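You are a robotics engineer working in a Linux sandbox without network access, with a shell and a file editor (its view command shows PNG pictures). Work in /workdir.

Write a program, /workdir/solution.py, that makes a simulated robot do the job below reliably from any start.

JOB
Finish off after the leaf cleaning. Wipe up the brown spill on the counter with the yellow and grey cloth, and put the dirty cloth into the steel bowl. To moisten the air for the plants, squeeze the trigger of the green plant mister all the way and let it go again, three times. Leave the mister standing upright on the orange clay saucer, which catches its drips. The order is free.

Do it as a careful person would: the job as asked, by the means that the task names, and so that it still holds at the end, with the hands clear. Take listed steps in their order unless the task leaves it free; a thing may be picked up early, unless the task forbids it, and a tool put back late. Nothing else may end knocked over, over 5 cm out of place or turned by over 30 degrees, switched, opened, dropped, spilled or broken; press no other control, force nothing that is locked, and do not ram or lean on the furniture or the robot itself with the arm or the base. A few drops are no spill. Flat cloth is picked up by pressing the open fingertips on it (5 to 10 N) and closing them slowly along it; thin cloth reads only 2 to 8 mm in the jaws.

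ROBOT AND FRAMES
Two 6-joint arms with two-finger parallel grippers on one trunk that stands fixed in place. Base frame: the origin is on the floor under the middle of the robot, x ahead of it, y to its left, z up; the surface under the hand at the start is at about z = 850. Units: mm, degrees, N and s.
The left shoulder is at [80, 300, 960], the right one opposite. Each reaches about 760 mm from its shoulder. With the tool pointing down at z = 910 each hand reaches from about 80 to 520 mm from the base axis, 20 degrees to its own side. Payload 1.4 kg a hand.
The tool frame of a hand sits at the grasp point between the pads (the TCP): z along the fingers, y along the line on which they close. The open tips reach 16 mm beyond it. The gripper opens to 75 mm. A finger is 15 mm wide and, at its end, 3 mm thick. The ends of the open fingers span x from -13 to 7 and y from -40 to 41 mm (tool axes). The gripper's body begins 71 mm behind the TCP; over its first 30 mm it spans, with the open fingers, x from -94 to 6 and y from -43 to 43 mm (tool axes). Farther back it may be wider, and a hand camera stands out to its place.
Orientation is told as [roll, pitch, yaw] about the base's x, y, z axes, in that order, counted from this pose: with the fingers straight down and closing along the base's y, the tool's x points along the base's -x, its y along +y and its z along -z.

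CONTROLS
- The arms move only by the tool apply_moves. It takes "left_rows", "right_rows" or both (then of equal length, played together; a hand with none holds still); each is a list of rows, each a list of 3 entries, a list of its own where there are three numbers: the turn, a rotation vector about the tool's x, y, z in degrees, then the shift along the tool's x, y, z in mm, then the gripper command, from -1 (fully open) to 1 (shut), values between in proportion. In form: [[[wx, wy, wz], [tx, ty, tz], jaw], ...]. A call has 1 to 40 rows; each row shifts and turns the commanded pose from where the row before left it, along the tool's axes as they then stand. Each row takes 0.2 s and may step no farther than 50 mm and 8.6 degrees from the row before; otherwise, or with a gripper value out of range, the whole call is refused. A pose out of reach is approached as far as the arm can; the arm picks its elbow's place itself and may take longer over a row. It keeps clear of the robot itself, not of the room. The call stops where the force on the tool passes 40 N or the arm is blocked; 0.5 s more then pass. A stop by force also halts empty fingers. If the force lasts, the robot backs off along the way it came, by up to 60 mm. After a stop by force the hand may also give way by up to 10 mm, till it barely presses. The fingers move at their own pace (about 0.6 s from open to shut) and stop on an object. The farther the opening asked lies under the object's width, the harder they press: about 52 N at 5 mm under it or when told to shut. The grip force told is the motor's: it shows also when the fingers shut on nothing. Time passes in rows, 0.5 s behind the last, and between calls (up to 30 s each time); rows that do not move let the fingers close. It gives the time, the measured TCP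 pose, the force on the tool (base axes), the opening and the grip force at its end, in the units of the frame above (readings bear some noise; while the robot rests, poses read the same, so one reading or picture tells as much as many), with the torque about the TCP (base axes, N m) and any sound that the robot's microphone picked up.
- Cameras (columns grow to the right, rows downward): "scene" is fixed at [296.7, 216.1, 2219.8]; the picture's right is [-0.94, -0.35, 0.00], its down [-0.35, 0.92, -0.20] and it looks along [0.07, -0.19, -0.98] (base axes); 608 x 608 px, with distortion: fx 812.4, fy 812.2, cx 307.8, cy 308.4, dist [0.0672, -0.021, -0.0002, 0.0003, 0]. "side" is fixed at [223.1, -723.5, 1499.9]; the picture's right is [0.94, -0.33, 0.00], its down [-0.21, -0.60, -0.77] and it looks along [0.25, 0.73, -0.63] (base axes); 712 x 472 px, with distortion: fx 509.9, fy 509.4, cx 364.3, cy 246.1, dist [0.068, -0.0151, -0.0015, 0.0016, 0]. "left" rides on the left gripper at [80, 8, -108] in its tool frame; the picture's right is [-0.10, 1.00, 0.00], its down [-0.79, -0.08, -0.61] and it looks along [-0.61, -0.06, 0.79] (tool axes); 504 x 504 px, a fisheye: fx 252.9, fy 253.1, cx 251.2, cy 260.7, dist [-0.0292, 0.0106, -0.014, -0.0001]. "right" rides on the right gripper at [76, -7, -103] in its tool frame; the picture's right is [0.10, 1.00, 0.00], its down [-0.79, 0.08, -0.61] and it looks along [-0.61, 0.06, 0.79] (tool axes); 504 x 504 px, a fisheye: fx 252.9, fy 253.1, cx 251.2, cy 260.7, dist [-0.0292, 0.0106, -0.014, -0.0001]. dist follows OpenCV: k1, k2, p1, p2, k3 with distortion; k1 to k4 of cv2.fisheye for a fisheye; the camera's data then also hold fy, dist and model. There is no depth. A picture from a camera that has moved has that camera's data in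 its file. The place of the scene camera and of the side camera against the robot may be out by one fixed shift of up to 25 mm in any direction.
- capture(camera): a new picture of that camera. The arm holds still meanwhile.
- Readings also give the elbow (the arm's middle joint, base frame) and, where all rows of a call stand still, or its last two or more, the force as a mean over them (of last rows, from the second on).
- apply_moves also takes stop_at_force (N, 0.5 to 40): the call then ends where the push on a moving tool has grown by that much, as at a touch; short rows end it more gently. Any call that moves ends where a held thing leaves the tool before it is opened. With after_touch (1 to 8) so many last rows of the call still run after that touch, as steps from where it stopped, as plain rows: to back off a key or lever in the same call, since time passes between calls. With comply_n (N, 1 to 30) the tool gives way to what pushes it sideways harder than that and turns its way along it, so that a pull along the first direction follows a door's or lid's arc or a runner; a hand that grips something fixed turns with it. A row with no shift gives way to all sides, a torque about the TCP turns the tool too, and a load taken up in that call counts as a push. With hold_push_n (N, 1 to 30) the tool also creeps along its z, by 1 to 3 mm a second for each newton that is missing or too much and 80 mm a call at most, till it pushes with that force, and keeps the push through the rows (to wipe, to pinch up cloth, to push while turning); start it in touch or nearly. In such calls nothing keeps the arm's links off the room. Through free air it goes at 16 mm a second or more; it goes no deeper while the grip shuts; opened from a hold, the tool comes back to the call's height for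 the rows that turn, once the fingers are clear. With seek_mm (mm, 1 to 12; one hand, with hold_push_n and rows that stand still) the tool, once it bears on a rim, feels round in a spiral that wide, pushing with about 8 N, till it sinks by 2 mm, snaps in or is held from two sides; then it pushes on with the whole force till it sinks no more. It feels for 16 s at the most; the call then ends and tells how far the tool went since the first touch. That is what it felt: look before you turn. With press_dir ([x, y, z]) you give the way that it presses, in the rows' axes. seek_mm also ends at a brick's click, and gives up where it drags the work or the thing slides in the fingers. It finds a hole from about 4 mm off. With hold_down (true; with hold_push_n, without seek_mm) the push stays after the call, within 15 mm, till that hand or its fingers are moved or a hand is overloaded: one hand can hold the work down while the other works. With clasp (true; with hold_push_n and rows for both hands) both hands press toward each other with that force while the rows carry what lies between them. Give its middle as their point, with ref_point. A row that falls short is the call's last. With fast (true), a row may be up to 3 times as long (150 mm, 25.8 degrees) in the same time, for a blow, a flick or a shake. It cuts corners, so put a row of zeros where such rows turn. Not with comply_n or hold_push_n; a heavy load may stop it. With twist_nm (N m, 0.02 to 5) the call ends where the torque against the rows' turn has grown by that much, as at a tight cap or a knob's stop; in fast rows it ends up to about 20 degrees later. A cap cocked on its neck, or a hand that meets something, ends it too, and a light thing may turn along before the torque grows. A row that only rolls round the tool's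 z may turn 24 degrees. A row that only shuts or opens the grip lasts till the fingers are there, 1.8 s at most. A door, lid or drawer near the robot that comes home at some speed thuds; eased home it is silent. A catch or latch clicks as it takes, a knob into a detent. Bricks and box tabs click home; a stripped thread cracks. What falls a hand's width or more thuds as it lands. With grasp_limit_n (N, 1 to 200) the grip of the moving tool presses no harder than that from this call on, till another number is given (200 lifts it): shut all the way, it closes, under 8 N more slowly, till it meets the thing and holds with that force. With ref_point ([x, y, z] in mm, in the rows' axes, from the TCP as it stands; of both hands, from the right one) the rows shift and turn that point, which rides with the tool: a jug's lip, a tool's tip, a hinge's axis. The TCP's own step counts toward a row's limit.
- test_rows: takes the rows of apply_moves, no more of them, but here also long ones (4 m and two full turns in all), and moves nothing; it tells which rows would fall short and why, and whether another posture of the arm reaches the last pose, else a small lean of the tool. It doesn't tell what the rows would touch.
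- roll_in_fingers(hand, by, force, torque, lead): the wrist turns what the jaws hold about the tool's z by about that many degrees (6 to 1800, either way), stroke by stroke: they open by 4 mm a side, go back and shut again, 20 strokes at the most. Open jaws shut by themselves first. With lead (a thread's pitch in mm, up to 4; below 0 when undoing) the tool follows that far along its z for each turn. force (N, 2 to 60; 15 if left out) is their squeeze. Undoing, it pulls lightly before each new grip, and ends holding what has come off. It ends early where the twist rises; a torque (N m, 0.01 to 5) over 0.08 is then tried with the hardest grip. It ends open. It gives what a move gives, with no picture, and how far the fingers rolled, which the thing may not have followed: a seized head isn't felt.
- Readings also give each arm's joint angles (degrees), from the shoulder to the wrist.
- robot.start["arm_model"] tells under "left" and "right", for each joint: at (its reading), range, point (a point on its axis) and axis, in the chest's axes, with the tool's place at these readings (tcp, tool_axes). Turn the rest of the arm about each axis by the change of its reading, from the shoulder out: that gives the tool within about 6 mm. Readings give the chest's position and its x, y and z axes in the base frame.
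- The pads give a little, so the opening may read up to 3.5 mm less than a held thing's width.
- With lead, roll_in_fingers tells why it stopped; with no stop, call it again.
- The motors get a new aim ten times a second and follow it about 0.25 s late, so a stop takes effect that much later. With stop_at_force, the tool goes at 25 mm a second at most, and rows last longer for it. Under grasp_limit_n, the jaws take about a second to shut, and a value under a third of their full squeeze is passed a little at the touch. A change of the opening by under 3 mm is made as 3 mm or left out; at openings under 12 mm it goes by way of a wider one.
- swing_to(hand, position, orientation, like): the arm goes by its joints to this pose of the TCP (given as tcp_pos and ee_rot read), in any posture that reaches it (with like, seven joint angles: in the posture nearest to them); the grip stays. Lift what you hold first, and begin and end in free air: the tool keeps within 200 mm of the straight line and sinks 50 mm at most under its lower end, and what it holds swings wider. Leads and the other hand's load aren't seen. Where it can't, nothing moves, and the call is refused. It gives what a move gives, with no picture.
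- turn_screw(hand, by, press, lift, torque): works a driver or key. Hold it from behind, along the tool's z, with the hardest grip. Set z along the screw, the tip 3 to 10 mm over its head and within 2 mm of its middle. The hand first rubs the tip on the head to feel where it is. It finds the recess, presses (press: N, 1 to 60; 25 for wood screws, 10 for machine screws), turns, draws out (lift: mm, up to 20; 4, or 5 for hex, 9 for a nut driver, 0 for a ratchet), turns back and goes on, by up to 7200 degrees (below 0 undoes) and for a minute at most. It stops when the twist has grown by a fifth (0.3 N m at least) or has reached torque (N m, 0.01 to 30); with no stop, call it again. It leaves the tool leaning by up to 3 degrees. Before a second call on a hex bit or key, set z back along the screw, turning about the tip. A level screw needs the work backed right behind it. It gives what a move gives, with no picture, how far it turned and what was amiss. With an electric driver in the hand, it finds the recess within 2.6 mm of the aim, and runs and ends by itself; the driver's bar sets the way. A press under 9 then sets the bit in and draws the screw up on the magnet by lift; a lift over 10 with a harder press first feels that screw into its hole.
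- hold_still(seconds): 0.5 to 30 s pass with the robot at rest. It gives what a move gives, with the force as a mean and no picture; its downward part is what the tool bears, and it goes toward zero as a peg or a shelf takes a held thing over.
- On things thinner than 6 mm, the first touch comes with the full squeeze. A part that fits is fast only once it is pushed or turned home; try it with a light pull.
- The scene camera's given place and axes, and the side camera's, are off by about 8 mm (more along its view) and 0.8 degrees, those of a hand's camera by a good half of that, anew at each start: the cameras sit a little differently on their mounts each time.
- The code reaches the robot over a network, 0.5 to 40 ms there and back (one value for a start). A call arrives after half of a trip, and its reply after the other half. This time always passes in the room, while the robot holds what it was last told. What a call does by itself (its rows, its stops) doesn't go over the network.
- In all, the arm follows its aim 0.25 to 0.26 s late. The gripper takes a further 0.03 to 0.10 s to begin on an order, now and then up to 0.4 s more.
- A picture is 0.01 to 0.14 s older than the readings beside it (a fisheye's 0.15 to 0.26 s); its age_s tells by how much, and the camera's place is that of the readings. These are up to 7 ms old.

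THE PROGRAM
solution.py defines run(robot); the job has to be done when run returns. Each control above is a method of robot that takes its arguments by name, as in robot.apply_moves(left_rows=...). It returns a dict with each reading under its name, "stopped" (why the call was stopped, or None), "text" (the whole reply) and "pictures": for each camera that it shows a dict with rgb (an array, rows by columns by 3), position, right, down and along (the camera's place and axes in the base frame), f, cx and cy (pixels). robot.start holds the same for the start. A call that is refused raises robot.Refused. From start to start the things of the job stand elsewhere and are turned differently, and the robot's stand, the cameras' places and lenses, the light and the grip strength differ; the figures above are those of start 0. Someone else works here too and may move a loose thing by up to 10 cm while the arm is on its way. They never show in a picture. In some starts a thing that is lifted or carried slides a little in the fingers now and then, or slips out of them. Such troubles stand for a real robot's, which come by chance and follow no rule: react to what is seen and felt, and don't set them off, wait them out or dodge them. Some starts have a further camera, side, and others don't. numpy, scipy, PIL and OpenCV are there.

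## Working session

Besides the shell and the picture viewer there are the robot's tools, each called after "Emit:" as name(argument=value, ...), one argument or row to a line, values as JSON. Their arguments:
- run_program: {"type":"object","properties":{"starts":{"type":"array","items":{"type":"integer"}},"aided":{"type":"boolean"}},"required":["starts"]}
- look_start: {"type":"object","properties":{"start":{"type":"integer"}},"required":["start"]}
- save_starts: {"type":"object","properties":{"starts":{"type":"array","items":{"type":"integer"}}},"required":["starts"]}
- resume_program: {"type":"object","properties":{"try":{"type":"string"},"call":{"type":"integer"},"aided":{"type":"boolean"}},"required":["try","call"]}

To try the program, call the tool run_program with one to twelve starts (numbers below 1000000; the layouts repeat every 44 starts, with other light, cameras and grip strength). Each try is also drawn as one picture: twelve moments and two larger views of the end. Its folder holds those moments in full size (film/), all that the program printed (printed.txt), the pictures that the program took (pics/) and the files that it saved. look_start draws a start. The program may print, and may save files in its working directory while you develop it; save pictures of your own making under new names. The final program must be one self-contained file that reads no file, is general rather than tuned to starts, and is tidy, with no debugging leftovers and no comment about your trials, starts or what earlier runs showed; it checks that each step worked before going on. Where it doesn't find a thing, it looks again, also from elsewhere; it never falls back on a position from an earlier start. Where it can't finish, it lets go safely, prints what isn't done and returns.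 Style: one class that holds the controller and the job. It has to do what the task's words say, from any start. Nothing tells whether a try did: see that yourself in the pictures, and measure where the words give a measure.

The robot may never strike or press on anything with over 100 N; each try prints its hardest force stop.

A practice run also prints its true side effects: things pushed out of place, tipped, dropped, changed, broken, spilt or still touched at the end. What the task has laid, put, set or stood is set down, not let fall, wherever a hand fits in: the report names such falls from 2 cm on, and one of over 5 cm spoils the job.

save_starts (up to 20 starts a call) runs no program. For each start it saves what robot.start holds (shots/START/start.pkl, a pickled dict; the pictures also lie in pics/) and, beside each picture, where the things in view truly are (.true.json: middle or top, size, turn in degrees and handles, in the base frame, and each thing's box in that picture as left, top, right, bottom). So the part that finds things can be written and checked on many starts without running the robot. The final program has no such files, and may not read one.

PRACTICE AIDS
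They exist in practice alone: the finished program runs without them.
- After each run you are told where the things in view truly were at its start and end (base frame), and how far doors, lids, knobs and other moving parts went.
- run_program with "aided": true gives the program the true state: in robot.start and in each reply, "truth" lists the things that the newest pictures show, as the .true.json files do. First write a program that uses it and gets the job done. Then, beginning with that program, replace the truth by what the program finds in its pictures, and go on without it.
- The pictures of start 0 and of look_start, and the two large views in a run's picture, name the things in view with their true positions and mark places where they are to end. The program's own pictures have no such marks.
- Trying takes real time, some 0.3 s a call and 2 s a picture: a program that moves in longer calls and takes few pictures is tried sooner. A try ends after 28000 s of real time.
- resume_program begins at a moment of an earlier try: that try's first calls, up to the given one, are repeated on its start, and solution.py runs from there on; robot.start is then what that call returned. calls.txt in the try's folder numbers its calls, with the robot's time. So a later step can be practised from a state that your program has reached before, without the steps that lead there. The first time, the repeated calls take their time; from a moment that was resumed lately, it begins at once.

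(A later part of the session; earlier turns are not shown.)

Emit:
run_program(
  starts=[173,69,253,217],
  aided=true,
)

```text
start 173: the program ran to its end; ended at 250 s after 211 calls; force stops 0; side effects: none; picture: runs/026_start173/film.png
truly, at the start (base frame, mm): microfibre cloth middle [507.0, 190.0, 856.0], its own corners [[632.0, 112.0, 853.0], [648.0, 179.0, 858.0], [396.0, 129.0, 859.0], [373.0, 117.0, 854.0]], 57% lying open; steel mixing bowl middle [526.0, -189.0, 912.0], turned -92.0 degrees; trigger of the mister middle [710.0, 79.0, 1030.0], turned to -0.0 degrees (shut 0.0, open 20.0); plant mister middle [710.0, 40.0, 931.0], turned -90.0 degrees; plant saucer middle [827.0, -181.0, 864.0], turned 72.0 degrees; mid-height leaf at the front of the middle plant middle [593.0, 451.0, 1011.0], turned to 0.0 degrees (shut 0.0, open 55.0); wilted leaf middle [658.0, 420.0, 975.0], turned -90.0 degrees; largest low leaf at the front of the middle plant middle [610.0, 486.0, 988.0], turned to 0.0 degrees (shut 0.0, open 55.0); low leaf at the front right of the left plant middle [430.0, 609.0, 952.0], turned to 0.5 degrees (shut 0.0, open 55.0); mid-height leaf at the front right of the middle p middle [674.0, 410.0, 1004.0], turned to 0.3 degrees (shut 0.0, open 55.0); stalk of the mid-height leaf at the front of the m middle [645.0, 479.0, 1003.0], turned to 0.1 degrees (shut 0.0, open -45.0); second largest low leaf at the front of the middle middle [628.0, 513.0, 982.0], turned to -0.0 degrees (shut 0.0, open 55.0); long leaf of the back plant middle [680.0, 280.0, 1054.0], turned to 0.4 degrees (shut 0.0, open 55.0); stalk of the largest low leaf at the front of the  middle [652.0, 488.0, 979.0], turned to 0.0 degrees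 (shut 0.0, open -45.0); smallest low leaf at the front of the middle plant middle [671.0, 470.0, 984.0], turned to 0.0 degrees (shut 0.0, open 55.0); stalk of the mid-height leaf at the front right of middle [685.0, 451.0, 989.0], turned to 0.0 degrees (shut 0.0, open -45.0)
truly, at the end (base frame, mm): microfibre cloth middle [560.0, -172.0, 888.0], its own corners [[500.0, -189.0, 857.0], [560.0, -176.0, 861.0], [514.0, -186.0, 869.0], [478.0, -165.0, 868.0]], 19% lying open; steel mixing bowl middle [526.0, -189.0, 912.0], turned -92.0 degrees; trigger of the mister middle [798.0, -142.0, 1038.0], turned to -0.0 degrees (shut 0.0, open 20.0); plant mister middle [813.0, -178.0, 939.0], turned -68.0 degrees; plant saucer middle [827.0, -181.0, 864.0], turned 72.0 degrees; low leaf at the front right of the left plant middle [430.0, 609.0, 952.0], turned to 0.5 degrees (shut 0.0, open 55.0); mid-height leaf at the front of the middle plant middle [593.0, 451.0, 1011.0], turned to 0.0 degrees (shut 0.0, open 55.0); dark leaf of the left plant middle [551.0, 563.0, 1040.0], turned to 0.8 degrees (shut 0.0, open 55.0); mid-height leaf at the front right of the left pla middle [489.0, 631.0, 1027.0], turned to 0.0 degrees (shut 0.0, open 55.0); smaller high leaf at the front of the left plant middle [436.0, 683.0, 1077.0], turned to 0.1 degrees (shut 0.0, open 55.0); high leaf at the front of the middle plant middle [619.0, 521.0, 1029.0], turned to 0.1 degrees (shut 0.0, open 55.0); wilted leaf middle [658.0, 420.0, 975.0], turned -90.0 degrees; stalk of the mid-height leaf at the front of the m middle [645.0, 479.0, 1003.0], turned to 0.1 degrees (shut 0.0, open -45.0); mid-height leaf at the front right of the middle p middle [674.0, 410.0, 1004.0], turned to 0.3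 degrees (shut 0.0, open 55.0); stalk of the low leaf at the front right of the le middle [522.0, 664.0, 985.0], turned to 0.2 degrees (shut 0.0, open -45.0); long leaf of the back plant middle [680.0, 280.0, 1054.0], turned to 0.4 degrees (shut 0.0, open 55.0)
truly, parts that move: trigger of the mister turns from 0 (shut) to 20 (open) degrees: -0 at the start, -0 to 20 on the way, -0 at the end; mid-height leaf at the front of the middle plant turns from 0 (shut) to 55 (open) degrees: 0 at the start, 0 to 0 on the way, 0 at the end; largest low leaf at the front of the middle plant turns from 0 (shut) to 55 (open) degrees: 0 at the start, 0 to 0 on the way, 0 at the end; low leaf at the front right of the left plant turns from 0 (shut) to 55 (open) degrees: 0.5 at the start, 0.5 to 0.5 on the way, 0.5 at the end; mid-height leaf at the front right of the middle p turns from 0 (shut) to 55 (open) degrees: 0.3 at the start, 0.3 to 0.3 on the way, 0.3 at the end; stalk of the mid-height leaf at the front of the m turns from 0 (shut) to -45 (open) degrees: 0.1 at the start, 0.1 to 0.1 on the way, 0.1 at the end; second largest low leaf at the front of the middle turns from 0 (shut) to 55 (open) degrees: -0 at the start, -0 to -0 on the way, -0 at the end; long leaf of the back plant turns from 0 (shut) to 55 (open) degrees: 0.4 at the start, 0.4 to 0.4 on the way, 0.4 at the end
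calls 211 t 250.1 cpu 23 clicks 3 stops [] reach [] heard []

start 69: the program ran to its end; ended at 210 s after 159 calls; force stops 0; side effects: none; picture: runs/026_start69/film.png
truly, at the start (base frame, mm): microfibre cloth middle [457.0, 190.0, 856.0], its own corners [[582.0, 112.0, 853.0], [598.0, 179.0, 858.0], [346.0, 129.0, 859.0], [323.0, 117.0, 854.0]], 57% lying open; steel mixing bowl middle [450.0, -220.0, 912.0], turned -90.0 degrees; trigger of the mister middle [660.0, 79.0, 1030.0], turned to -0.0 degrees (shut 0.0, open 20.0); plant mister middle [660.0, 40.0, 931.0], turned -90.0 degrees; plant saucer middle [708.0, -228.0, 864.0], turned 178.0 degrees; mid-height leaf at the front of the middle plant middle [543.0, 451.0, 1011.0], turned to 0.0 degrees (shut 0.0, open 55.0); wilted leaf middle [608.0, 420.0, 975.0], turned -90.0 degrees; largest low leaf at the front of the middle plant middle [560.0, 486.0, 988.0], turned to 0.0 degrees (shut 0.0, open 55.0); long leaf of the back plant middle [630.0, 280.0, 1054.0], turned to 0.4 degrees (shut 0.0, open 55.0); dark leaf of the left plant middle [501.0, 563.0, 1040.0], turned to 0.8 degrees (shut 0.0, open 55.0); low leaf at the front right of the left plant middle [380.0, 609.0, 952.0], turned to 0.5 degrees (shut 0.0, open 55.0); mid-height leaf at the front right of the middle p middle [624.0, 410.0, 1004.0], turned to 0.3 degrees (shut 0.0, open 55.0); stalk of the mid-height leaf at the front of the m middle [595.0, 479.0, 1003.0], turned to 0.1 degrees (shut 0.0, open -45.0); high leaf at the front of the middle plant middle [569.0, 521.0, 1029.0], turned to 0.1 degrees (shut 0.0, open 55.0); second largest low leaf at the front of the middle middle [578.0, 513.0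, 982.0], turned to -0.0 degrees (shut 0.0, open 55.0); stalk of the largest low leaf at the front of the  middle [602.0, 488.0, 979.0], turned to 0.0 degrees (shut 0.0, open -45.0)
truly, at the end (base frame, mm): microfibre cloth middle [426.0, -224.0, 884.0], its own corners [[418.0, -267.0, 861.0], [436.0, -274.0, 877.0], [378.0, -244.0, 894.0], [423.0, -246.0, 857.0]], 17% lying open; steel mixing bowl middle [450.0, -220.0, 912.0], turned -90.0 degrees; trigger of the mister middle [670.0, -203.0, 1038.0], turned to -0.0 degrees (shut 0.0, open 20.0); plant mister middle [700.0, -229.0, 939.0], turned -41.0 degrees; plant saucer middle [708.0, -228.0, 864.0], turned 178.0 degrees; mid-height leaf at the front of the middle plant middle [543.0, 451.0, 1011.0], turned to 0.0 degrees (shut 0.0, open 55.0); dark leaf of the left plant middle [501.0, 563.0, 1040.0], turned to 0.8 degrees (shut 0.0, open 55.0); low leaf at the front right of the left plant middle [380.0, 609.0, 952.0], turned to 0.5 degrees (shut 0.0, open 55.0); largest low leaf at the front of the middle plant middle [560.0, 486.0, 988.0], turned to 0.0 degrees (shut 0.0, open 55.0); mid-height leaf at the front right of the left pla middle [439.0, 631.0, 1027.0], turned to 0.0 degrees (shut 0.0, open 55.0); high leaf at the front of the middle plant middle [569.0, 521.0, 1029.0], turned to 0.1 degrees (shut 0.0, open 55.0); wilted leaf middle [608.0, 420.0, 975.0], turned -90.0 degrees; stalk of the mid-height leaf at the front of the m middle [595.0, 479.0, 1003.0], turned to 0.1 degrees (shut 0.0, open -45.0); second largest low leaf at the front of the middle middle [578.0, 513.0, 982.0], turned to -0.0 degrees (shut 0.0, open 55.0); mid-height leaf at the front right of the middle p middle [624.0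, 410.0, 1004.0], turned to 0.3 degrees (shut 0.0, open 55.0); smaller high leaf at the front of the left plant middle [386.0, 683.0, 1077.0], turned to 0.1 degrees (shut 0.0, open 55.0)
truly, parts that move: trigger of the mister turns from 0 (shut) to 20 (open) degrees: -0 at the start, -0 to 20 on the way, -0 at the end; mid-height leaf at the front of the middle plant turns from 0 (shut) to 55 (open) degrees: 0 at the start, 0 to 0 on the way, 0 at the end; largest low leaf at the front of the middle plant turns from 0 (shut) to 55 (open) degrees: 0 at the start, 0 to 0 on the way, 0 at the end; long leaf of the back plant turns from 0 (shut) to 55 (open) degrees: 0.4 at the start, 0.4 to 0.4 on the way, 0.4 at the end; dark leaf of the left plant turns from 0 (shut) to 55 (open) degrees: 0.8 at the start, 0.8 to 0.8 on the way, 0.8 at the end; low leaf at the front right of the left plant turns from 0 (shut) to 55 (open) degrees: 0.5 at the start, 0.5 to 0.5 on the way, 0.5 at the end; mid-height leaf at the front right of the middle p turns from 0 (shut) to 55 (open) degrees: 0.3 at the start, 0.3 to 0.3 on the way, 0.3 at the end; stalk of the mid-height leaf at the front of the m turns from 0 (shut) to -45 (open) degrees: 0.1 at the start, 0.1 to 0.1 on the way, 0.1 at the end
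calls 159 t 209.4 cpu 19 clicks 3 stops [(71, 'stopped in row 5 (right hand):')] reach [] heard []

start 253: the program ran to its end; ended at 211 s after 155 calls; force stops 0; side effects: none; picture: runs/026_start253/film.png
truly, at the start (base frame, mm): microfibre cloth middle [457.0, 190.0, 856.0], its own corners [[582.0, 112.0, 853.0], [598.0, 179.0, 858.0], [346.0, 129.0, 859.0], [323.0, 117.0, 854.0]], 57% lying open; steel mixing bowl middle [538.0, -197.0, 912.0], turned 95.0 degrees; trigger of the mister middle [660.0, 79.0, 1030.0], turned to -0.0 degrees (shut 0.0, open 20.0); plant mister middle [660.0, 40.0, 931.0], turned -90.0 degrees; plant saucer middle [817.0, -205.0, 864.0], turned 114.0 degrees; mid-height leaf at the front of the middle plant middle [543.0, 451.0, 1011.0], turned to 0.0 degrees (shut 0.0, open 55.0); wilted leaf middle [608.0, 420.0, 975.0], turned -90.0 degrees; largest low leaf at the front of the middle plant middle [560.0, 486.0, 988.0], turned to 0.0 degrees (shut 0.0, open 55.0); mid-height leaf at the front right of the middle p middle [624.0, 410.0, 1004.0], turned to 0.3 degrees (shut 0.0, open 55.0); long leaf of the back plant middle [630.0, 280.0, 1054.0], turned to 0.4 degrees (shut 0.0, open 55.0); stalk of the mid-height leaf at the front of the m middle [595.0, 479.0, 1003.0], turned to 0.1 degrees (shut 0.0, open -45.0); stalk of the largest low leaf at the front of the  middle [602.0, 488.0, 979.0], turned to 0.0 degrees (shut 0.0, open -45.0); second largest low leaf at the front of the middle middle [578.0, 513.0, 982.0], turned to -0.0 degrees (shut 0.0, open 55.0); smallest low leaf at the front of the middle plant middle [621.0, 470.0, 984.0], turned to 0.0 degrees (shut 0.0, open 55.0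); stalk of the mid-height leaf at the front right of middle [635.0, 451.0, 989.0], turned to 0.0 degrees (shut 0.0, open -45.0); stalk of the smallest low leaf at the front of the middle [631.0, 478.0, 973.0], turned to -0.0 degrees (shut 0.0, open 45.0)
truly, at the end (base frame, mm): microfibre cloth middle [541.0, -185.0, 883.0], its own corners [[532.0, -248.0, 859.0], [531.0, -200.0, 859.0], [478.0, -175.0, 867.0], [488.0, -177.0, 858.0]], 18% lying open; steel mixing bowl middle [538.0, -197.0, 912.0], turned 95.0 degrees; trigger of the mister middle [788.0, -174.0, 1038.0], turned to -0.0 degrees (shut 0.0, open 20.0); plant mister middle [803.0, -211.0, 939.0], turned -68.0 degrees; plant saucer middle [817.0, -205.0, 864.0], turned 115.0 degrees; mid-height leaf at the front of the middle plant middle [543.0, 451.0, 1011.0], turned to 0.0 degrees (shut 0.0, open 55.0); dark leaf of the left plant middle [501.0, 563.0, 1040.0], turned to 0.8 degrees (shut 0.0, open 55.0); low leaf at the front right of the left plant middle [380.0, 609.0, 952.0], turned to 0.5 degrees (shut 0.0, open 55.0); largest low leaf at the front of the middle plant middle [560.0, 486.0, 988.0], turned to 0.0 degrees (shut 0.0, open 55.0); mid-height leaf at the front right of the left pla middle [439.0, 631.0, 1027.0], turned to 0.0 degrees (shut 0.0, open 55.0); wilted leaf middle [608.0, 420.0, 975.0], turned -90.0 degrees; high leaf at the front of the middle plant middle [569.0, 521.0, 1029.0], turned to 0.1 degrees (shut 0.0, open 55.0); stalk of the mid-height leaf at the front of the m middle [595.0, 479.0, 1003.0], turned to 0.1 degrees (shut 0.0, open -45.0); second largest low leaf at the front of the middle middle [578.0, 513.0, 982.0], turned to -0.0 degrees (shut 0.0, open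 55.0); mid-height leaf at the front right of the middle p middle [624.0, 410.0, 1004.0], turned to 0.3 degrees (shut 0.0, open 55.0); smaller high leaf at the front of the left plant middle [386.0, 683.0, 1077.0], turned to 0.1 degrees (shut 0.0, open 55.0)
truly, parts that move: trigger of the mister turns from 0 (shut) to 20 (open) degrees: -0 at the start, -0 to 20 on the way, -0 at the end; mid-height leaf at the front of the middle plant turns from 0 (shut) to 55 (open) degrees: 0 at the start, 0 to 0 on the way, 0 at the end; largest low leaf at the front of the middle plant turns from 0 (shut) to 55 (open) degrees: 0 at the start, 0 to 0 on the way, 0 at the end; mid-height leaf at the front right of the middle p turns from 0 (shut) to 55 (open) degrees: 0.3 at the start, 0.3 to 0.3 on the way, 0.3 at the end; long leaf of the back plant turns from 0 (shut) to 55 (open) degrees: 0.4 at the start, 0.4 to 0.4 on the way, 0.4 at the end; stalk of the mid-height leaf at the front of the m turns from 0 (shut) to -45 (open) degrees: 0.1 at the start, 0.1 to 0.1 on the way, 0.1 at the end; stalk of the largest low leaf at the front of the  turns from 0 (shut) to -45 (open) degrees: 0 at the start, 0 to 0 on the way, 0 at the end; second largest low leaf at the front of the middle turns from 0 (shut) to 55 (open) degrees: -0 at the start, -0 to -0 on the way, -0 at the end
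calls 155 t 210.3 cpu 18 clicks 3 stops [] reach [] heard []

start 217: the program ran to its end; ended at 212 s after 163 calls; force stops 0; side effects: none; picture: runs/026_start217/film.png
truly, at the start (base frame, mm): microfibre cloth middle [507.0, 190.0, 856.0], its own corners [[632.0, 112.0, 853.0], [648.0, 179.0, 858.0], [396.0, 129.0, 859.0], [373.0, 117.0, 854.0]], 57% lying open; steel mixing bowl middle [526.0, -189.0, 912.0], turned -92.0 degrees; trigger of the mister middle [710.0, 79.0, 1030.0], turned to -0.0 degrees (shut 0.0, open 20.0); plant mister middle [710.0, 40.0, 931.0], turned -90.0 degrees; plant saucer middle [827.0, -181.0, 864.0], turned 72.0 degrees; mid-height leaf at the front of the middle plant middle [593.0, 451.0, 1011.0], turned to 0.0 degrees (shut 0.0, open 55.0); wilted leaf middle [658.0, 420.0, 975.0], turned -90.0 degrees; largest low leaf at the front of the middle plant middle [610.0, 486.0, 988.0], turned to 0.0 degrees (shut 0.0, open 55.0); low leaf at the front right of the left plant middle [430.0, 609.0, 952.0], turned to 0.5 degrees (shut 0.0, open 55.0); mid-height leaf at the front right of the middle p middle [674.0, 410.0, 1004.0], turned to 0.3 degrees (shut 0.0, open 55.0); stalk of the mid-height leaf at the front of the m middle [645.0, 479.0, 1003.0], turned to 0.1 degrees (shut 0.0, open -45.0); second largest low leaf at the front of the middle middle [628.0, 513.0, 982.0], turned to -0.0 degrees (shut 0.0, open 55.0); stalk of the largest low leaf at the front of the  middle [652.0, 488.0, 979.0], turned to 0.0 degrees (shut 0.0, open -45.0); long leaf of the back plant middle [680.0, 280.0, 1054.0], turned to 0.4 degrees (shut 0.0, open 55.0); smallest low leaf at the front of the middle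 plant middle [671.0, 470.0, 984.0], turned to 0.0 degrees (shut 0.0, open 55.0); dark leaf of the left plant middle [551.0, 563.0, 1040.0], turned to 0.8 degrees (shut 0.0, open 55.0)
truly, at the end (base frame, mm): microfibre cloth middle [558.0, -171.0, 887.0], its own corners [[513.0, -157.0, 859.0], [567.0, -217.0, 863.0], [484.0, -167.0, 874.0], [494.0, -161.0, 857.0]], 19% lying open; steel mixing bowl middle [526.0, -189.0, 912.0], turned -92.0 degrees; trigger of the mister middle [799.0, -145.0, 1038.0], turned to -0.0 degrees (shut 0.0, open 20.0); plant mister middle [811.0, -182.0, 939.0], turned -72.0 degrees; plant saucer middle [827.0, -181.0, 864.0], turned 72.0 degrees; low leaf at the front right of the left plant middle [430.0, 609.0, 952.0], turned to 0.5 degrees (shut 0.0, open 55.0); mid-height leaf at the front of the middle plant middle [593.0, 451.0, 1011.0], turned to 0.0 degrees (shut 0.0, open 55.0); dark leaf of the left plant middle [551.0, 563.0, 1040.0], turned to 0.8 degrees (shut 0.0, open 55.0); mid-height leaf at the front right of the left pla middle [489.0, 631.0, 1027.0], turned to 0.0 degrees (shut 0.0, open 55.0); smaller high leaf at the front of the left plant middle [436.0, 683.0, 1077.0], turned to 0.1 degrees (shut 0.0, open 55.0); high leaf at the front of the middle plant middle [619.0, 521.0, 1029.0], turned to 0.1 degrees (shut 0.0, open 55.0); wilted leaf middle [658.0, 420.0, 975.0], turned -90.0 degrees; stalk of the mid-height leaf at the front of the m middle [645.0, 479.0, 1003.0], turned to 0.1 degrees (shut 0.0, open -45.0); second largest low leaf at the front of the middle middle [628.0, 513.0, 982.0], turned to -0.0 degrees (shut 0.0, open 55.0); mid-height leaf at the front right of the middle p middle [674.0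, 410.0, 1004.0], turned to 0.3 degrees (shut 0.0, open 55.0); stalk of the largest low leaf at the front of the  middle [652.0, 488.0, 979.0], turned to 0.0 degrees (shut 0.0, open -45.0)
truly, parts that move: trigger of the mister turns from 0 (shut) to 20 (open) degrees: -0 at the start, -0 to 20 on the way, -0 at the end; mid-height leaf at the front of the middle plant turns from 0 (shut) to 55 (open) degrees: 0 at the start, 0 to 0 on the way, 0 at the end; largest low leaf at the front of the middle plant turns from 0 (shut) to 55 (open) degrees: 0 at the start, 0 to 0 on the way, 0 at the end; low leaf at the front right of the left plant turns from 0 (shut) to 55 (open) degrees: 0.5 at the start, 0.5 to 0.5 on the way, 0.5 at the end; mid-height leaf at the front right of the middle p turns from 0 (shut) to 55 (open) degrees: 0.3 at the start, 0.3 to 0.3 on the way, 0.3 at the end; stalk of the mid-height leaf at the front of the m turns from 0 (shut) to -45 (open) degrees: 0.1 at the start, 0.1 to 0.1 on the way, 0.1 at the end; second largest low leaf at the front of the middle turns from 0 (shut) to 55 (open) degrees: -0 at the start, -0 to -0 on the way, -0 at the end; stalk of the largest low leaf at the front of the  turns from 0 (shut) to -45 (open) degrees: 0 at the start, 0 to 0 on the way, 0 at the end
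calls 163 t 211.5 cpu 18 clicks 3 stops [] reach [] heard []
```

```bash
cd /workdir && python dev/sm.py 026; for s in 69 173 253; do echo == $s; grep -v shifts runs/026_start$s/notes.txt | cut -c1-175 | tac | awk '/let_go_mister/{p=1} p{print} /approach_mister/{if(p)exit}' | tac; done; python dev/lg.py 026_start69 68 74
```

```text
026_start173 calls 211 approaches 3 lifts 2 pinches 2
   #136 let_go_mister mister tilt 16 [786.0, -119.0, 1021.0]
026_start217 calls 163 approaches 3 lifts 1 pinches 2
026_start253 calls 155 approaches 2 lifts 1 pinches 2
026_start69 calls 159 approaches 2 lifts 1 pinches 2
   #71 lift_mister stopped in row 5 (right hand): the arm was blocked; the commanded pose is now the measured one
== 69
#62 approach_mister right -> True
   place (0.0, 167.0, 0.0)
#67 fit 13 r 1.00 foot [647.9  52.1 851.1] rot [0.2 0.5 0.1] edge [ -0.6   0.  164.7] op 46.0 true [661.0, 50.0, 931.0] yaw -89.0 tilt 0 trig -0.0
#67 enclose_mister right -> True
#70 fit 14 r 1.00 foot [647.4  51.9 850.2] rot [0.2 0.8 0.4] edge [ -0.1   0.5 165.4] op 28.3 true [661.0, 50.0, 931.0] yaw -89.0 tilt 0 trig -0.0
   slant [-6.   2.3]
   #71 stopped in row 5 (right hand): the arm was blocked; the commanded pose is now the measured one ['stopped in row 5 (right hand): the arm was blocked; the commanded pose 
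#75 lift_mister right -> True
#77 fit 15 r 1.00 foot [649.   51.7 897.8] rot [0.3 0.  0.5] edge [ -0.1   0.5 165.4] op 28.3 true [661.0, 49.0, 975.0] yaw -89.0 tilt 0 trig -0.0
   head 0.86 [ 0.1 -2.5  0. ]
   stances [(27, array([47., -3.,  0.])), (26, array([57., -3.,  0.])), (20, array([-43.,  -3.,   0.]))]
#78 carry_way right -> ((47.2 -3 0) ([ 659.3   28.7 1049.8]/[-2.6 89.3  2.4] [ 722.7  -98.7 1049.8]/[-5.3 89.2  5.1] [ 742.4 -157.  1049.8]/[-8.4 89.   8.2] [ 694.8 -224.2 104
#88 fit 16 r 1.00 foot [ 694.7 -224.6  907. ] rot [-0.2 -1.5 46.2] edge [ -0.1  -0.2 165.5] op 28.3 true [706.0, -220.0, 990.0] yaw -42.0 tilt 1 trig -0.0
   head 0.64 [4.7 7.2 0. ]
   over [47. -3.  0.] 27 [-0.9  7.6 12. ] 8 lag 14
#94 fit 17 r 1.00 foot [ 696.7 -225.7  895.3] rot [ 0.  -0.1 46.5] edge [ -0.2  -0.1 165.5] op 28.3 true [705.0, -228.0, 978.0] yaw -42.0 tilt 0 trig -0.0
   head 0.65 [-1.2 -1.3  0. ]
   over [47. -3.  0.] 27 [-1.5 -1.2  0.3] 2 lag 17
   too high by [-2.1 -1.3 -2.9]
#102 fit 18 r 0.97 foot [ 691.8 -226.4  855.2] rot [ 0.7 -1.  46.5] edge [ -2.8  -4.7 165.4] op 46.2 true [700.0, -229.0, 939.0] yaw -41.0 tilt 0 trig -0.0
   way out 38 -6 90 [33. 36. 37. 38. 39. 41. 44. 43. 43. 42. 41. 43. 49.]
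#103 let_go_mister right -> None
== 173
#111 approach_mister right -> True
   place (0.0, 166.0, -6.0)
#117 fit 21 r 1.00 foot [711.   65.8 853.2] rot [ 0.3  0.6 -0.9] edge [ -0.7   4.7 161.9] op 46.0 true [678.0, 46.0, 931.0] yaw -88.0 tilt 0 trig -0.0
#121 fit 22 r 0.97 foot [708.5  64.8 850.2] rot [0.3 0.1 3. ] edge [  0.4   2.2 172.4] op 46.0 true [679.0, 44.0, 931.0] yaw -83.0 tilt 0 trig -0.0
#125 fit 23 r 0.98 foot [701.3  60.5 848.5] rot [0.2 0.7 2.5] edge [  2.2  -1.5 162. ] op 46.0 true [679.0, 44.0, 931.0] yaw -83.0 tilt 0 trig -0.0
#125 enclose_mister right -> True
#128 fit 24 r 0.98 foot [703.3  63.9 850.2] rot [-0.1  1.1  5.1] edge [ -0.2  -1.4 162.4] op 28.6 true [679.0, 45.0, 931.0] yaw -83.0 tilt 0 trig -0.0
   slant [ 3.8 -0.2]
#130 lift_mister right -> True
#132 fit 25 r 0.98 foot [700.6  60.8 898.3] rot [0.1 0.5 7.4] edge [ -0.2  -0.5 162.4] op 28.6 true [670.0, 38.0, 975.0] yaw -83.0 tilt 1 trig -0.0
   head 0.82 [-3.7 -9.5  0. ]
   stances [(1, array([19., 13., 12.]))]
#133 carry_way right -> ((18.7 13 12) ([ 703.    30.1 1047.8]/[-5.4 93.1  4.7] [ 757.6  -31.7 1050.5]/[ 1.6 83.4 -2.3] [ 804.5 -121.2 1050.5]/[-2.8 81.   2.8] [ 809.9 -181.2 1
#141 fit 26 r 1.00 foot [ 841.  -176.1  917.6] rot [  1.2 -13.1  22.3] edge [ -0.2  -0.7 162.5] op 28.6 true [793.0, -192.0, 997.0] yaw -68.0 tilt 13 trig -0.0
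   head 0.78 [ 3.5 -2.1  0. ]
   over [19. 13. 12.] 1 [ 0.5 -7.4 16.1] 7 lag 53
#147 fit 27 r 0.98 foot [ 842.8 -170.2  905.2] rot [  1.4 -12.4  23.6] edge [ -0.2  -0.5 162.4] op 28.6 true [795.0, -187.0, 986.0] yaw -68.0 tilt 12 trig -0.0
   head 0.81 [ 1.8 -1.   0. ]
   over [19. 13. 12.] 0 [ 0.7 -1.   3.7] 1 lag 39
   too high by [-1.5 -0.9 -4.3]
#155 fit 28 r 0.98 foot [ 844.  -169.2  854.2] rot [ 0.3 -0.5 22.7] edge [  1.7  32.6 165.2] op 45.6 true [813.0, -178.0, 939.0] yaw -68.0 tilt 0 trig -0.0
   way out 14 27 110 [12. 12. 12. 12. 12. 16. 15. 12.  9. 11. 13. 15. 19.]
#156 let_go_mister right -> None
== 253
#67 approach_mister right -> True
   place (0.0, 167.0, 0.0)
#71 fit 14 r 1.00 foot [653.3  46.  850.9] rot [ 0.2 -0.2  6.1] edge [  1.   -0.6 166.9] op 46.0 true [658.0, 49.0, 931.0] yaw -84.0 tilt 0 trig -0.0
#71 enclose_mister right -> True
#74 fit 15 r 1.00 foot [653.   47.7 850.4] rot [-0.3  0.6  7.5] edge [ -0.2   0.1 166.5] op 28.1 true [659.0, 50.0, 931.0] yaw -84.0 tilt 0 trig -0.0
   slant [-3.3  4.5]
#77 lift_mister right -> True
#79 fit 16 r 1.00 foot [654.3  48.3 895.1] rot [0.  0.  7.7] edge [ -0.2   0.1 166.4] op 28.1 true [658.0, 49.0, 972.0] yaw -84.0 tilt 1 trig -0.0
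   head 0.87 [ 2.4 -0.4  0. ]
   stances [(12, array([27.,  5.,  3.])), (2, array([17., -3.,  0.]))]
#80 carry_way right -> ((26.6 5 3) ([ 677.1   25.8 1050.9]/[-6.1 89.4  6.7] [ 779.3  -57.9 1051.9]/[-10.6  87.2  11.5] [ 804.3 -150.9 1053.4]/[-5.7 84.   6.8] [ 799.2 -216.2 1
#88 fit 17 r 1.00 foot [ 809.3 -216.   912.1] rot [-0.1 -4.7 26.2] edge [ -0.1   0.  166.5] op 28.1 true [810.0, -214.0, 991.0] yaw -66.0 tilt 4 trig -0.0
   head 0.72 [ 9.  -0.6  0. ]
   over [27.  5.  3.] 13 [ 4.1 -3.6 15.1] 5 lag 31
   too high by [-1.   0.7 -1.8]
#97 fit 18 r 0.99 foot [ 806.5 -211.3  857.3] rot [ 0.5 -1.1 26.1] edge [ -0.7   3.3 167.7] op 46.4 true [804.0, -210.0, 939.0] yaw -65.0 tilt 0 trig -0.0
   way out 22 1 110 [26. 26. 26. 26. 27. 25. 20. 14.  9.  7.  9. 11. 16.]
#98 let_go_mister right -> None
68 r 8 sum [0. 0. 0.] pos [644.8, 53.0, 1023.4] [130.9, -81.9, -130.5] F [-2.9, -2.6, 1.7] op 28.3 elb [235.1, -153.1, 1121.8]
69 hold_still {'seconds': 0.5} ([661.0, 50.0, 931.0], 0)
70 capture {'camera': 'right'} ([661.0, 50.0, 931.0], 0)
71 r 5 sum [-48.2   6.5   4.3] pos [644.7, 53.7, 1024.5] [131.4, -81.8, -130.7] F [1.1, 0.4, 0.2] op 28.3 elb [235.1, -153.1, 1121.8]
     stopped in row 5 (right hand): the arm was blocked; the commanded pose is now the measured one
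72 r 3 sum [-54.3   7.    5.6] pos [644.3, 54.3, 1028.1] [132.9, -81.6, -132.1] F [-1.5, -2.0, -5.8] op 28.3 elb [234.1, -153.0, 1123.1]
73 r 3 sum [-47.    4.4   7.9] pos [645.0, 51.7, 1075.4] [131.8, -81.6, -131.5] F [4.9, 4.9, -5.6] op 28.3 elb [228.0, -160.0, 1134.0]
74 r 2 sum [19.6  1.6 -3. ] pos [644.8, 53.7, 1073.4] [131.8, -81.7, -131.0] F [4.9, 4.1, -0.9] op 28.3 elb [228.0, -159.1, 1133.0]
```

```bash
cd /workdir && cp -r src dev/src_ctx7b && wc -l src/*.py && cat src/00_head.py src/10_geometry.py src/20_camera.py
```

```text
   91 src/00_head.py
   36 src/10_geometry.py
  128 src/20_camera.py
   32 src/30_models.py
  140 src/40_find.py
  365 src/50_arm.py
  429 src/60_mister.py
  221 src/70_cloth.py
   36 src/80_job.py
    4 src/90_run.py
 1482 total
"""Mist the air, stand the mister on its saucer, wipe up the spill and put the cloth in the bowl."""
import itertools

import cv2
import numpy as np
from scipy import ndimage, optimize
from scipy.spatial import ConvexHull
from scipy.spatial.transform import Rotation

HANDS = LEFT, RIGHT = 'left', 'right'
UP, LEVEL = np.array([0.0, 0.0, 1.0]), np.array([1.0, 1.0, 0.0])

# The things of the job (mm).
COUNTER = 850.0
BOWL_RADIUS, BOWL_HEIGHT = 130.0, 125.0
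SAUCER_RADIUS, SAUCER_HEIGHT, SAUCER_FLOOR = 75.0, 28.0, 8.0
BOTTLE_RADIUS = 33.0
LEAF_HEIGHT, LEAF_SPREAD = 180.0, 70.0

# The part of the counter that is searched, as a grid of x and y.
PLAN_STEP = 2.5
PLAN = np.stack(np.meshgrid(np.arange(170, 1020, PLAN_STEP), np.arange(-570, 520, PLAN_STEP), indexing='ij'), -1)

# Pictures.
FISHEYE_RIM = 1.06
EDGE_FLOOR = 2.0

# The arm and its hand (mm). A finger section is its z, its least x and its thickness.
SHOULDER_OFFSET, UPPER_ARM, FOREARM, WRIST_LINK = 20.0, 264.0, 252.3, 74.0
WRIST_TO_TCP = np.array([44.0, 0.0, 166.3])
FINGER_SECTIONS = ((15.1, -5.2, 2.8), (-9, -25.3, 6.4), (-36, -45.4, 17.5))
FULL_OPENING = 75.0
HAND_BALLS = np.array(
    [(80, 0, -108, 24), (52, 0, -113, 12), (28, 0, -117, 12), (-44, 0, -122, 33), (-95, 0, -166, 38)]
    + [(x, y, -86, 15) for x in (-82, -57, -31, -6) for y in (-31, 0, 31)]
    + [(x, y, z, 12) for x, z in ((-3, -55), (-28, -55), (-53, -60), (-3, -30), (-28, -30)) for y in (-40, 0, 40)]
    + [(-3, y, 4, 12) for y in (-30, 0, 30)], float)
ARM_RADII = np.array([33] * 7 + [72] + [33] * 7 + [42] + [40] * 8, float)
SOFTNESS = 1 / np.array([80e3, 68e3, 90e3, 11e3, 11e3, 11e3])
STICKING = np.radians([0.15, 0.5, 0.4, 0.45, 0.25, 0.15])
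# Where the way is free to choose, the arm stays this far short of straight (mm).
EASY_SLACK = 10.0
# A hand that trails its command by more than this (mm) counts as blocked if a step doesn't move it.
LONGEST_LAG = 55.0

# Grips on the mister: where a point between the fingers' sloping upper edges comes to lie, toward the
# nozzle and over the foot (mm), and how far the fingers point upward to keep that edge off the head (degrees).
EDGE_POINT, EDGE_SLOPE = np.array([-18.6, 0.0, -1.0]), 0.83
TRIGGER_GRIP = (16.0, 172.2, 15.0)
COLLAR_GRIPS = ((0.0, 167.0, 0.0), (0.0, 166.0, -6.0))
COLLAR_OPENING = 46.0
STAND_OFF = 120.0
MISTER_WEIGHT = 3.6
# The mister is carried this high, and the loaded arm may sink by so much on its way (mm).
CARRY_HEIGHT, LOADED_DIP = 45.0, 16.0
# At arm's length the mister is stood short of the saucer's middle (mm), and foot first (degrees).
STRETCHES = ((-3, 0), (2, 0), (5, 3), (7, 6), (10, 9), (13, 12), (18, 10), (17, 14))
SQUEEZES = 3

# Handling the cloth: heights of the TCP over the counter (mm) and forces (N).
CLOTH_TOUCH, CLOTH_HOVER, CLOTH_CLEAR = 20.0, 100.0, 310.0
PINCH_FORCE, WIPE_FORCE, CLOTH_WEIGHT = 7.0, 3.5, 0.3


class Unfinished(Exception):
    """A step could not be done."""


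class LeafCareFinish:
    def __init__(self, robot):
        self.robot = robot
        self.readings = dict(robot.start)
        chest, chest_axes = np.array(robot.start['chest position']), np.array(robot.start['chest axes'])
        # Places are kept as the scene camera gives them; offset takes a hand's readings into that frame,
        # and slant is the pitch and the roll by which they are off.
        self.offset = {hand: np.zeros(3) for hand in HANDS}
        self.slant = {hand: np.zeros(2) for hand in HANDS}
        self.placed = set()
        self.base, self.command, self.trim = {}, {}, {}
        self.load = dict.fromkeys(HANDS, 0.0)
        self.opening = dict.fromkeys(HANDS, FULL_OPENING)
        self.mount, self.mount_share = {}, dict.fromkeys(HANDS, 0.0)
        for hand in HANDS:
            points = chest + np.array(robot.start['arm_model'][hand]['point']) @ chest_axes
            self.base[hand] = np.r_[points[0, :2], points[1, 2]]
            self.command[hand], self.trim[hand] = self.read_pose(hand), np.zeros(6)
        self.bowl = self.saucer = self.mister = self.cloth = self.spill = self.leaves = None
        # The held mister's pose in the tool frame.
        self.hold = None
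        self.squeezes = 0

    # ----------------------------------------------------------------- geometry

    @staticmethod
    def unit(vectors):
        vectors = np.asarray(vectors, float)
        return vectors / np.maximum(np.linalg.norm(vectors, axis=-1, keepdims=True), 1e-9)

    @staticmethod
    def dot(a, b):
        return (a * b).sum(-1, keepdims=True)

    @staticmethod
    def turn(vector):
        """Rotation matrix of a rotation vector in degrees."""
        return Rotation.from_rotvec(np.asarray(vector, float), degrees=True).as_matrix()

    @staticmethod
    def turn_vector(matrix):
        return Rotation.from_matrix(matrix).as_rotvec(degrees=True)

    @staticmethod
    def attitude(roll, pitch, yaw):
        """Tool axes (as columns) for an orientation as the robot tells it."""
        return Rotation.from_euler('xyz', [roll, pitch, yaw], degrees=True).as_matrix() @ np.diag([-1.0, 1, -1])

    @staticmethod
    def lathe(profile, count=24):
        """Corners of a round part with this (height, radius) profile."""
        angles = np.arange(count) * 2 * np.pi / count
        return np.vstack([np.c_[r * np.cos(angles), r * np.sin(angles), np.full(count, h)] for h, r in profile])

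    @staticmethod
    def prism(profile, half_width):
        """Corners of a flat-sided part with this (x, z) profile."""
        return np.array([[x, side * half_width, z] for x, z in profile for side in (-1, 1)], float)

    # ------------------------------------------------------------------ cameras

    @staticmethod
    def project(pic, points):
        """Pixels of base-frame points."""
        axes = np.array([pic['right'], pic['down'], pic['along']])
        x, y, z = np.moveaxis((np.asarray(points, float) - pic['position']) @ axes.T, -1, 0)
        k = pic.get('dist', np.zeros(5))
        if pic.get('model') == 'fisheye':
            radius = np.maximum(np.hypot(x, y), 1e-9)
            angle = np.minimum(np.arctan2(radius, z), 1.35)
            gain = angle * np.polyval([k[3], k[2], k[1], k[0], 1], angle ** 2) / radius
            u, v = x * gain, y * gain
        else:
            a, b = x / np.maximum(z, 1), y / np.maximum(z, 1)
            r2 = np.minimum(a * a + b * b, 2.0)
            gain = np.polyval([k[4], k[1], k[0], 1], r2)
            u = a * gain + 2 * k[2] * a * b + k[3] * (r2 + 2 * a * a)
            v = b * gain + 2 * k[3] * a * b + k[2] * (r2 + 2 * b * b)
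        return np.stack([pic['cx'] + pic['f'] * u, pic['cy'] + pic.get('fy', pic['f']) * v], -1)

    @staticmethod
    def in_view(pic, pixels, margin=2):
        """Which pixels lie in the lit part of the picture."""
        rows, columns = pic['rgb'].shape[:2]
        u, v = pixels[..., 0], pixels[..., 1]
        seen = (u > margin) & (v > margin) & (u < columns - 1 - margin) & (v < rows - 1 - margin)
        if pic.get('model') == 'fisheye':
            seen &= np.hypot(u - pic['cx'], v - pic['cy']) < FISHEYE_RIM * pic['f'] - margin
        return seen

    @staticmethod
    def sample(image, pixels):
        """Bilinear values of a one-channel image."""
        return ndimage.map_coordinates(image, [pixels[..., 1], pixels[..., 0]], order=1, mode='nearest')

    @classmethod
    def silhouette(cls, eye, parts, others=(), spacing=3.0):
        """Points round the union of convex parts as seen from eye, and the edge's direction at each.

        Stretches that overlap one of the other parts are left out.
        """
        ahead = cls.unit(np.vstack(parts).mean(0) - eye)
        across = cls.unit(np.cross(ahead, np.eye(3)[np.argmin(abs(ahead))]))
        plane = np.array([across, np.cross(ahead, across)]).T

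        def flat(points):
            return (points - eye) @ plane / np.maximum((points - eye) @ ahead, 5)[:, None]

        hulls = [ConvexHull(flat(part)) for part in [*parts, *others]]
        found = []
        for part, hull in zip(parts, hulls):
            loop = part[np.r_[hull.vertices, hull.vertices[0]]]
            steps = np.diff(loop, axis=0)
            ends = np.cumsum(np.linalg.norm(steps, axis=1))
            marks = np.arange(spacing / 2, ends[-1], spacing)
            index = np.searchsorted(ends, marks)
            along = cls.unit(steps[index])
            points = loop[index + 1] - along * (ends[index] - marks)[:, None]
            slack = 1.0 / np.linalg.norm(points - eye, axis=1)
            free = np.ones(len(points), bool)
            for other in hulls:
                if other is not hull:
                    free &= (flat(points) @ other.equations[:, :2].T + other.equations[:, 2]).max(1) > slack
            found.append(np.hstack([points, along])[free])
        found = np.vstack(found)
        return found[:, :3], found[:, 3:]

    def edge_profiles(self, pic, image, points, along, reach):
        """How sharply the image falls outward across the edges, up to reach pixels off them."""
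        pixels = self.project(pic, points)
        tangent = self.unit(self.project(pic, points + 0.5 * along) - pixels)
        normal = np.c_[tangent[:, 1], -tangent[:, 0]]
        offsets = np.arange(-reach - 2, reach + 2.01, 0.5)
        grid = pixels[:, None] + offsets[:, None] * normal[:, None]
        values = sum(self.sample(image, grid + side * tangent[:, None]) for side in (-1, 0, 1)) / 3
        fall = -2 * ndimage.gaussian_filter1d(values, 1.6, axis=1, order=1, mode='nearest')
        return pixels, normal, offsets[3:-3], (fall * self.in_view(pic, grid, 4))[:, 3:-3]

    def fit_model(self, pic, layers, pose, slack, reaches, others=()):
        """Move a model till its outline lies on the picture's edges.

        layers: pairs of an image and the convex parts that are bright in it.
        slack: how far the pose may plausibly be off (mm along, degrees about the base's axes).
        others: base-frame parts that may hide the model.
        Returns the pose, the share of the outline that found its edge, and their strength.
        """
        slack = np.asarray(slack, float)

        def moved(x):
            return pose[0] + x[:3] * slack[:3], self.turn(x[3:] * slack[3:]) @ pose[1]

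        def misses(x):
            origin, axes = moved(x)
            return ((self.project(pic, model @ axes.T + origin) - goal) * normal).sum(1)

        x = np.zeros(6)
        for reach in reaches:
            origin, axes = moved(x)
            eye = (pic['position'] - origin) @ axes
            found = []
            for image, parts in layers:
                if image is None:
                    continue
                rest = [part for _, more in layers if more is not parts for part in more]
                rest += [(part - origin) @ axes for part in others]
                points, along = self.silhouette(eye, parts, rest)
                pixels, normal, offsets, fall = self.edge_profiles(
                    pic, image, points @ axes.T + origin, along @ axes.T, reach)
                best = 1 + np.argmax((fall * (1 - 0.4 * (offsets / reach) ** 2))[:, 1:-1], axis=1)
                before, peak, after = (fall[np.arange(len(best)), best + i] for i in (-1, 0, 1))
                fine = np.clip(0.25 * (after - before) / np.maximum(2 * peak - before - after, 1e-6), -0.5, 0.5)
                goal = pixels + (offsets[best] + fine)[:, None] * normal
                found.append(np.c_[points, goal, normal, peak][self.in_view(pic, pixels, 5)])
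            found = np.vstack(found)
            if len(found) < 12:
                return pose, 0.0, 0.0
            model, goal, normal, peak = found[:, :3], found[:, 3:5], found[:, 5:7], found[:, 7]
            trust = np.clip(peak / max(0.5 * np.percentile(peak, 75), EDGE_FLOOR), 0, 1)
            for _ in range(4):
                miss = misses(x)
                weight = trust / (1 + (miss / (0.3 * reach)) ** 2)
                jacobian = np.array([misses(x + 1e-3 * step) - miss for step in np.eye(6)]).T / 1e-3
                x -= np.linalg.solve(jacobian.T @ (weight[:, None] * jacobian) + np.eye(6),
                                     jacobian.T @ (weight * miss) + x)
        good = (abs(misses(x)) < 1.2) & (peak > EDGE_FLOOR)
        return moved(x), good.mean(), float((peak * good).mean())
```

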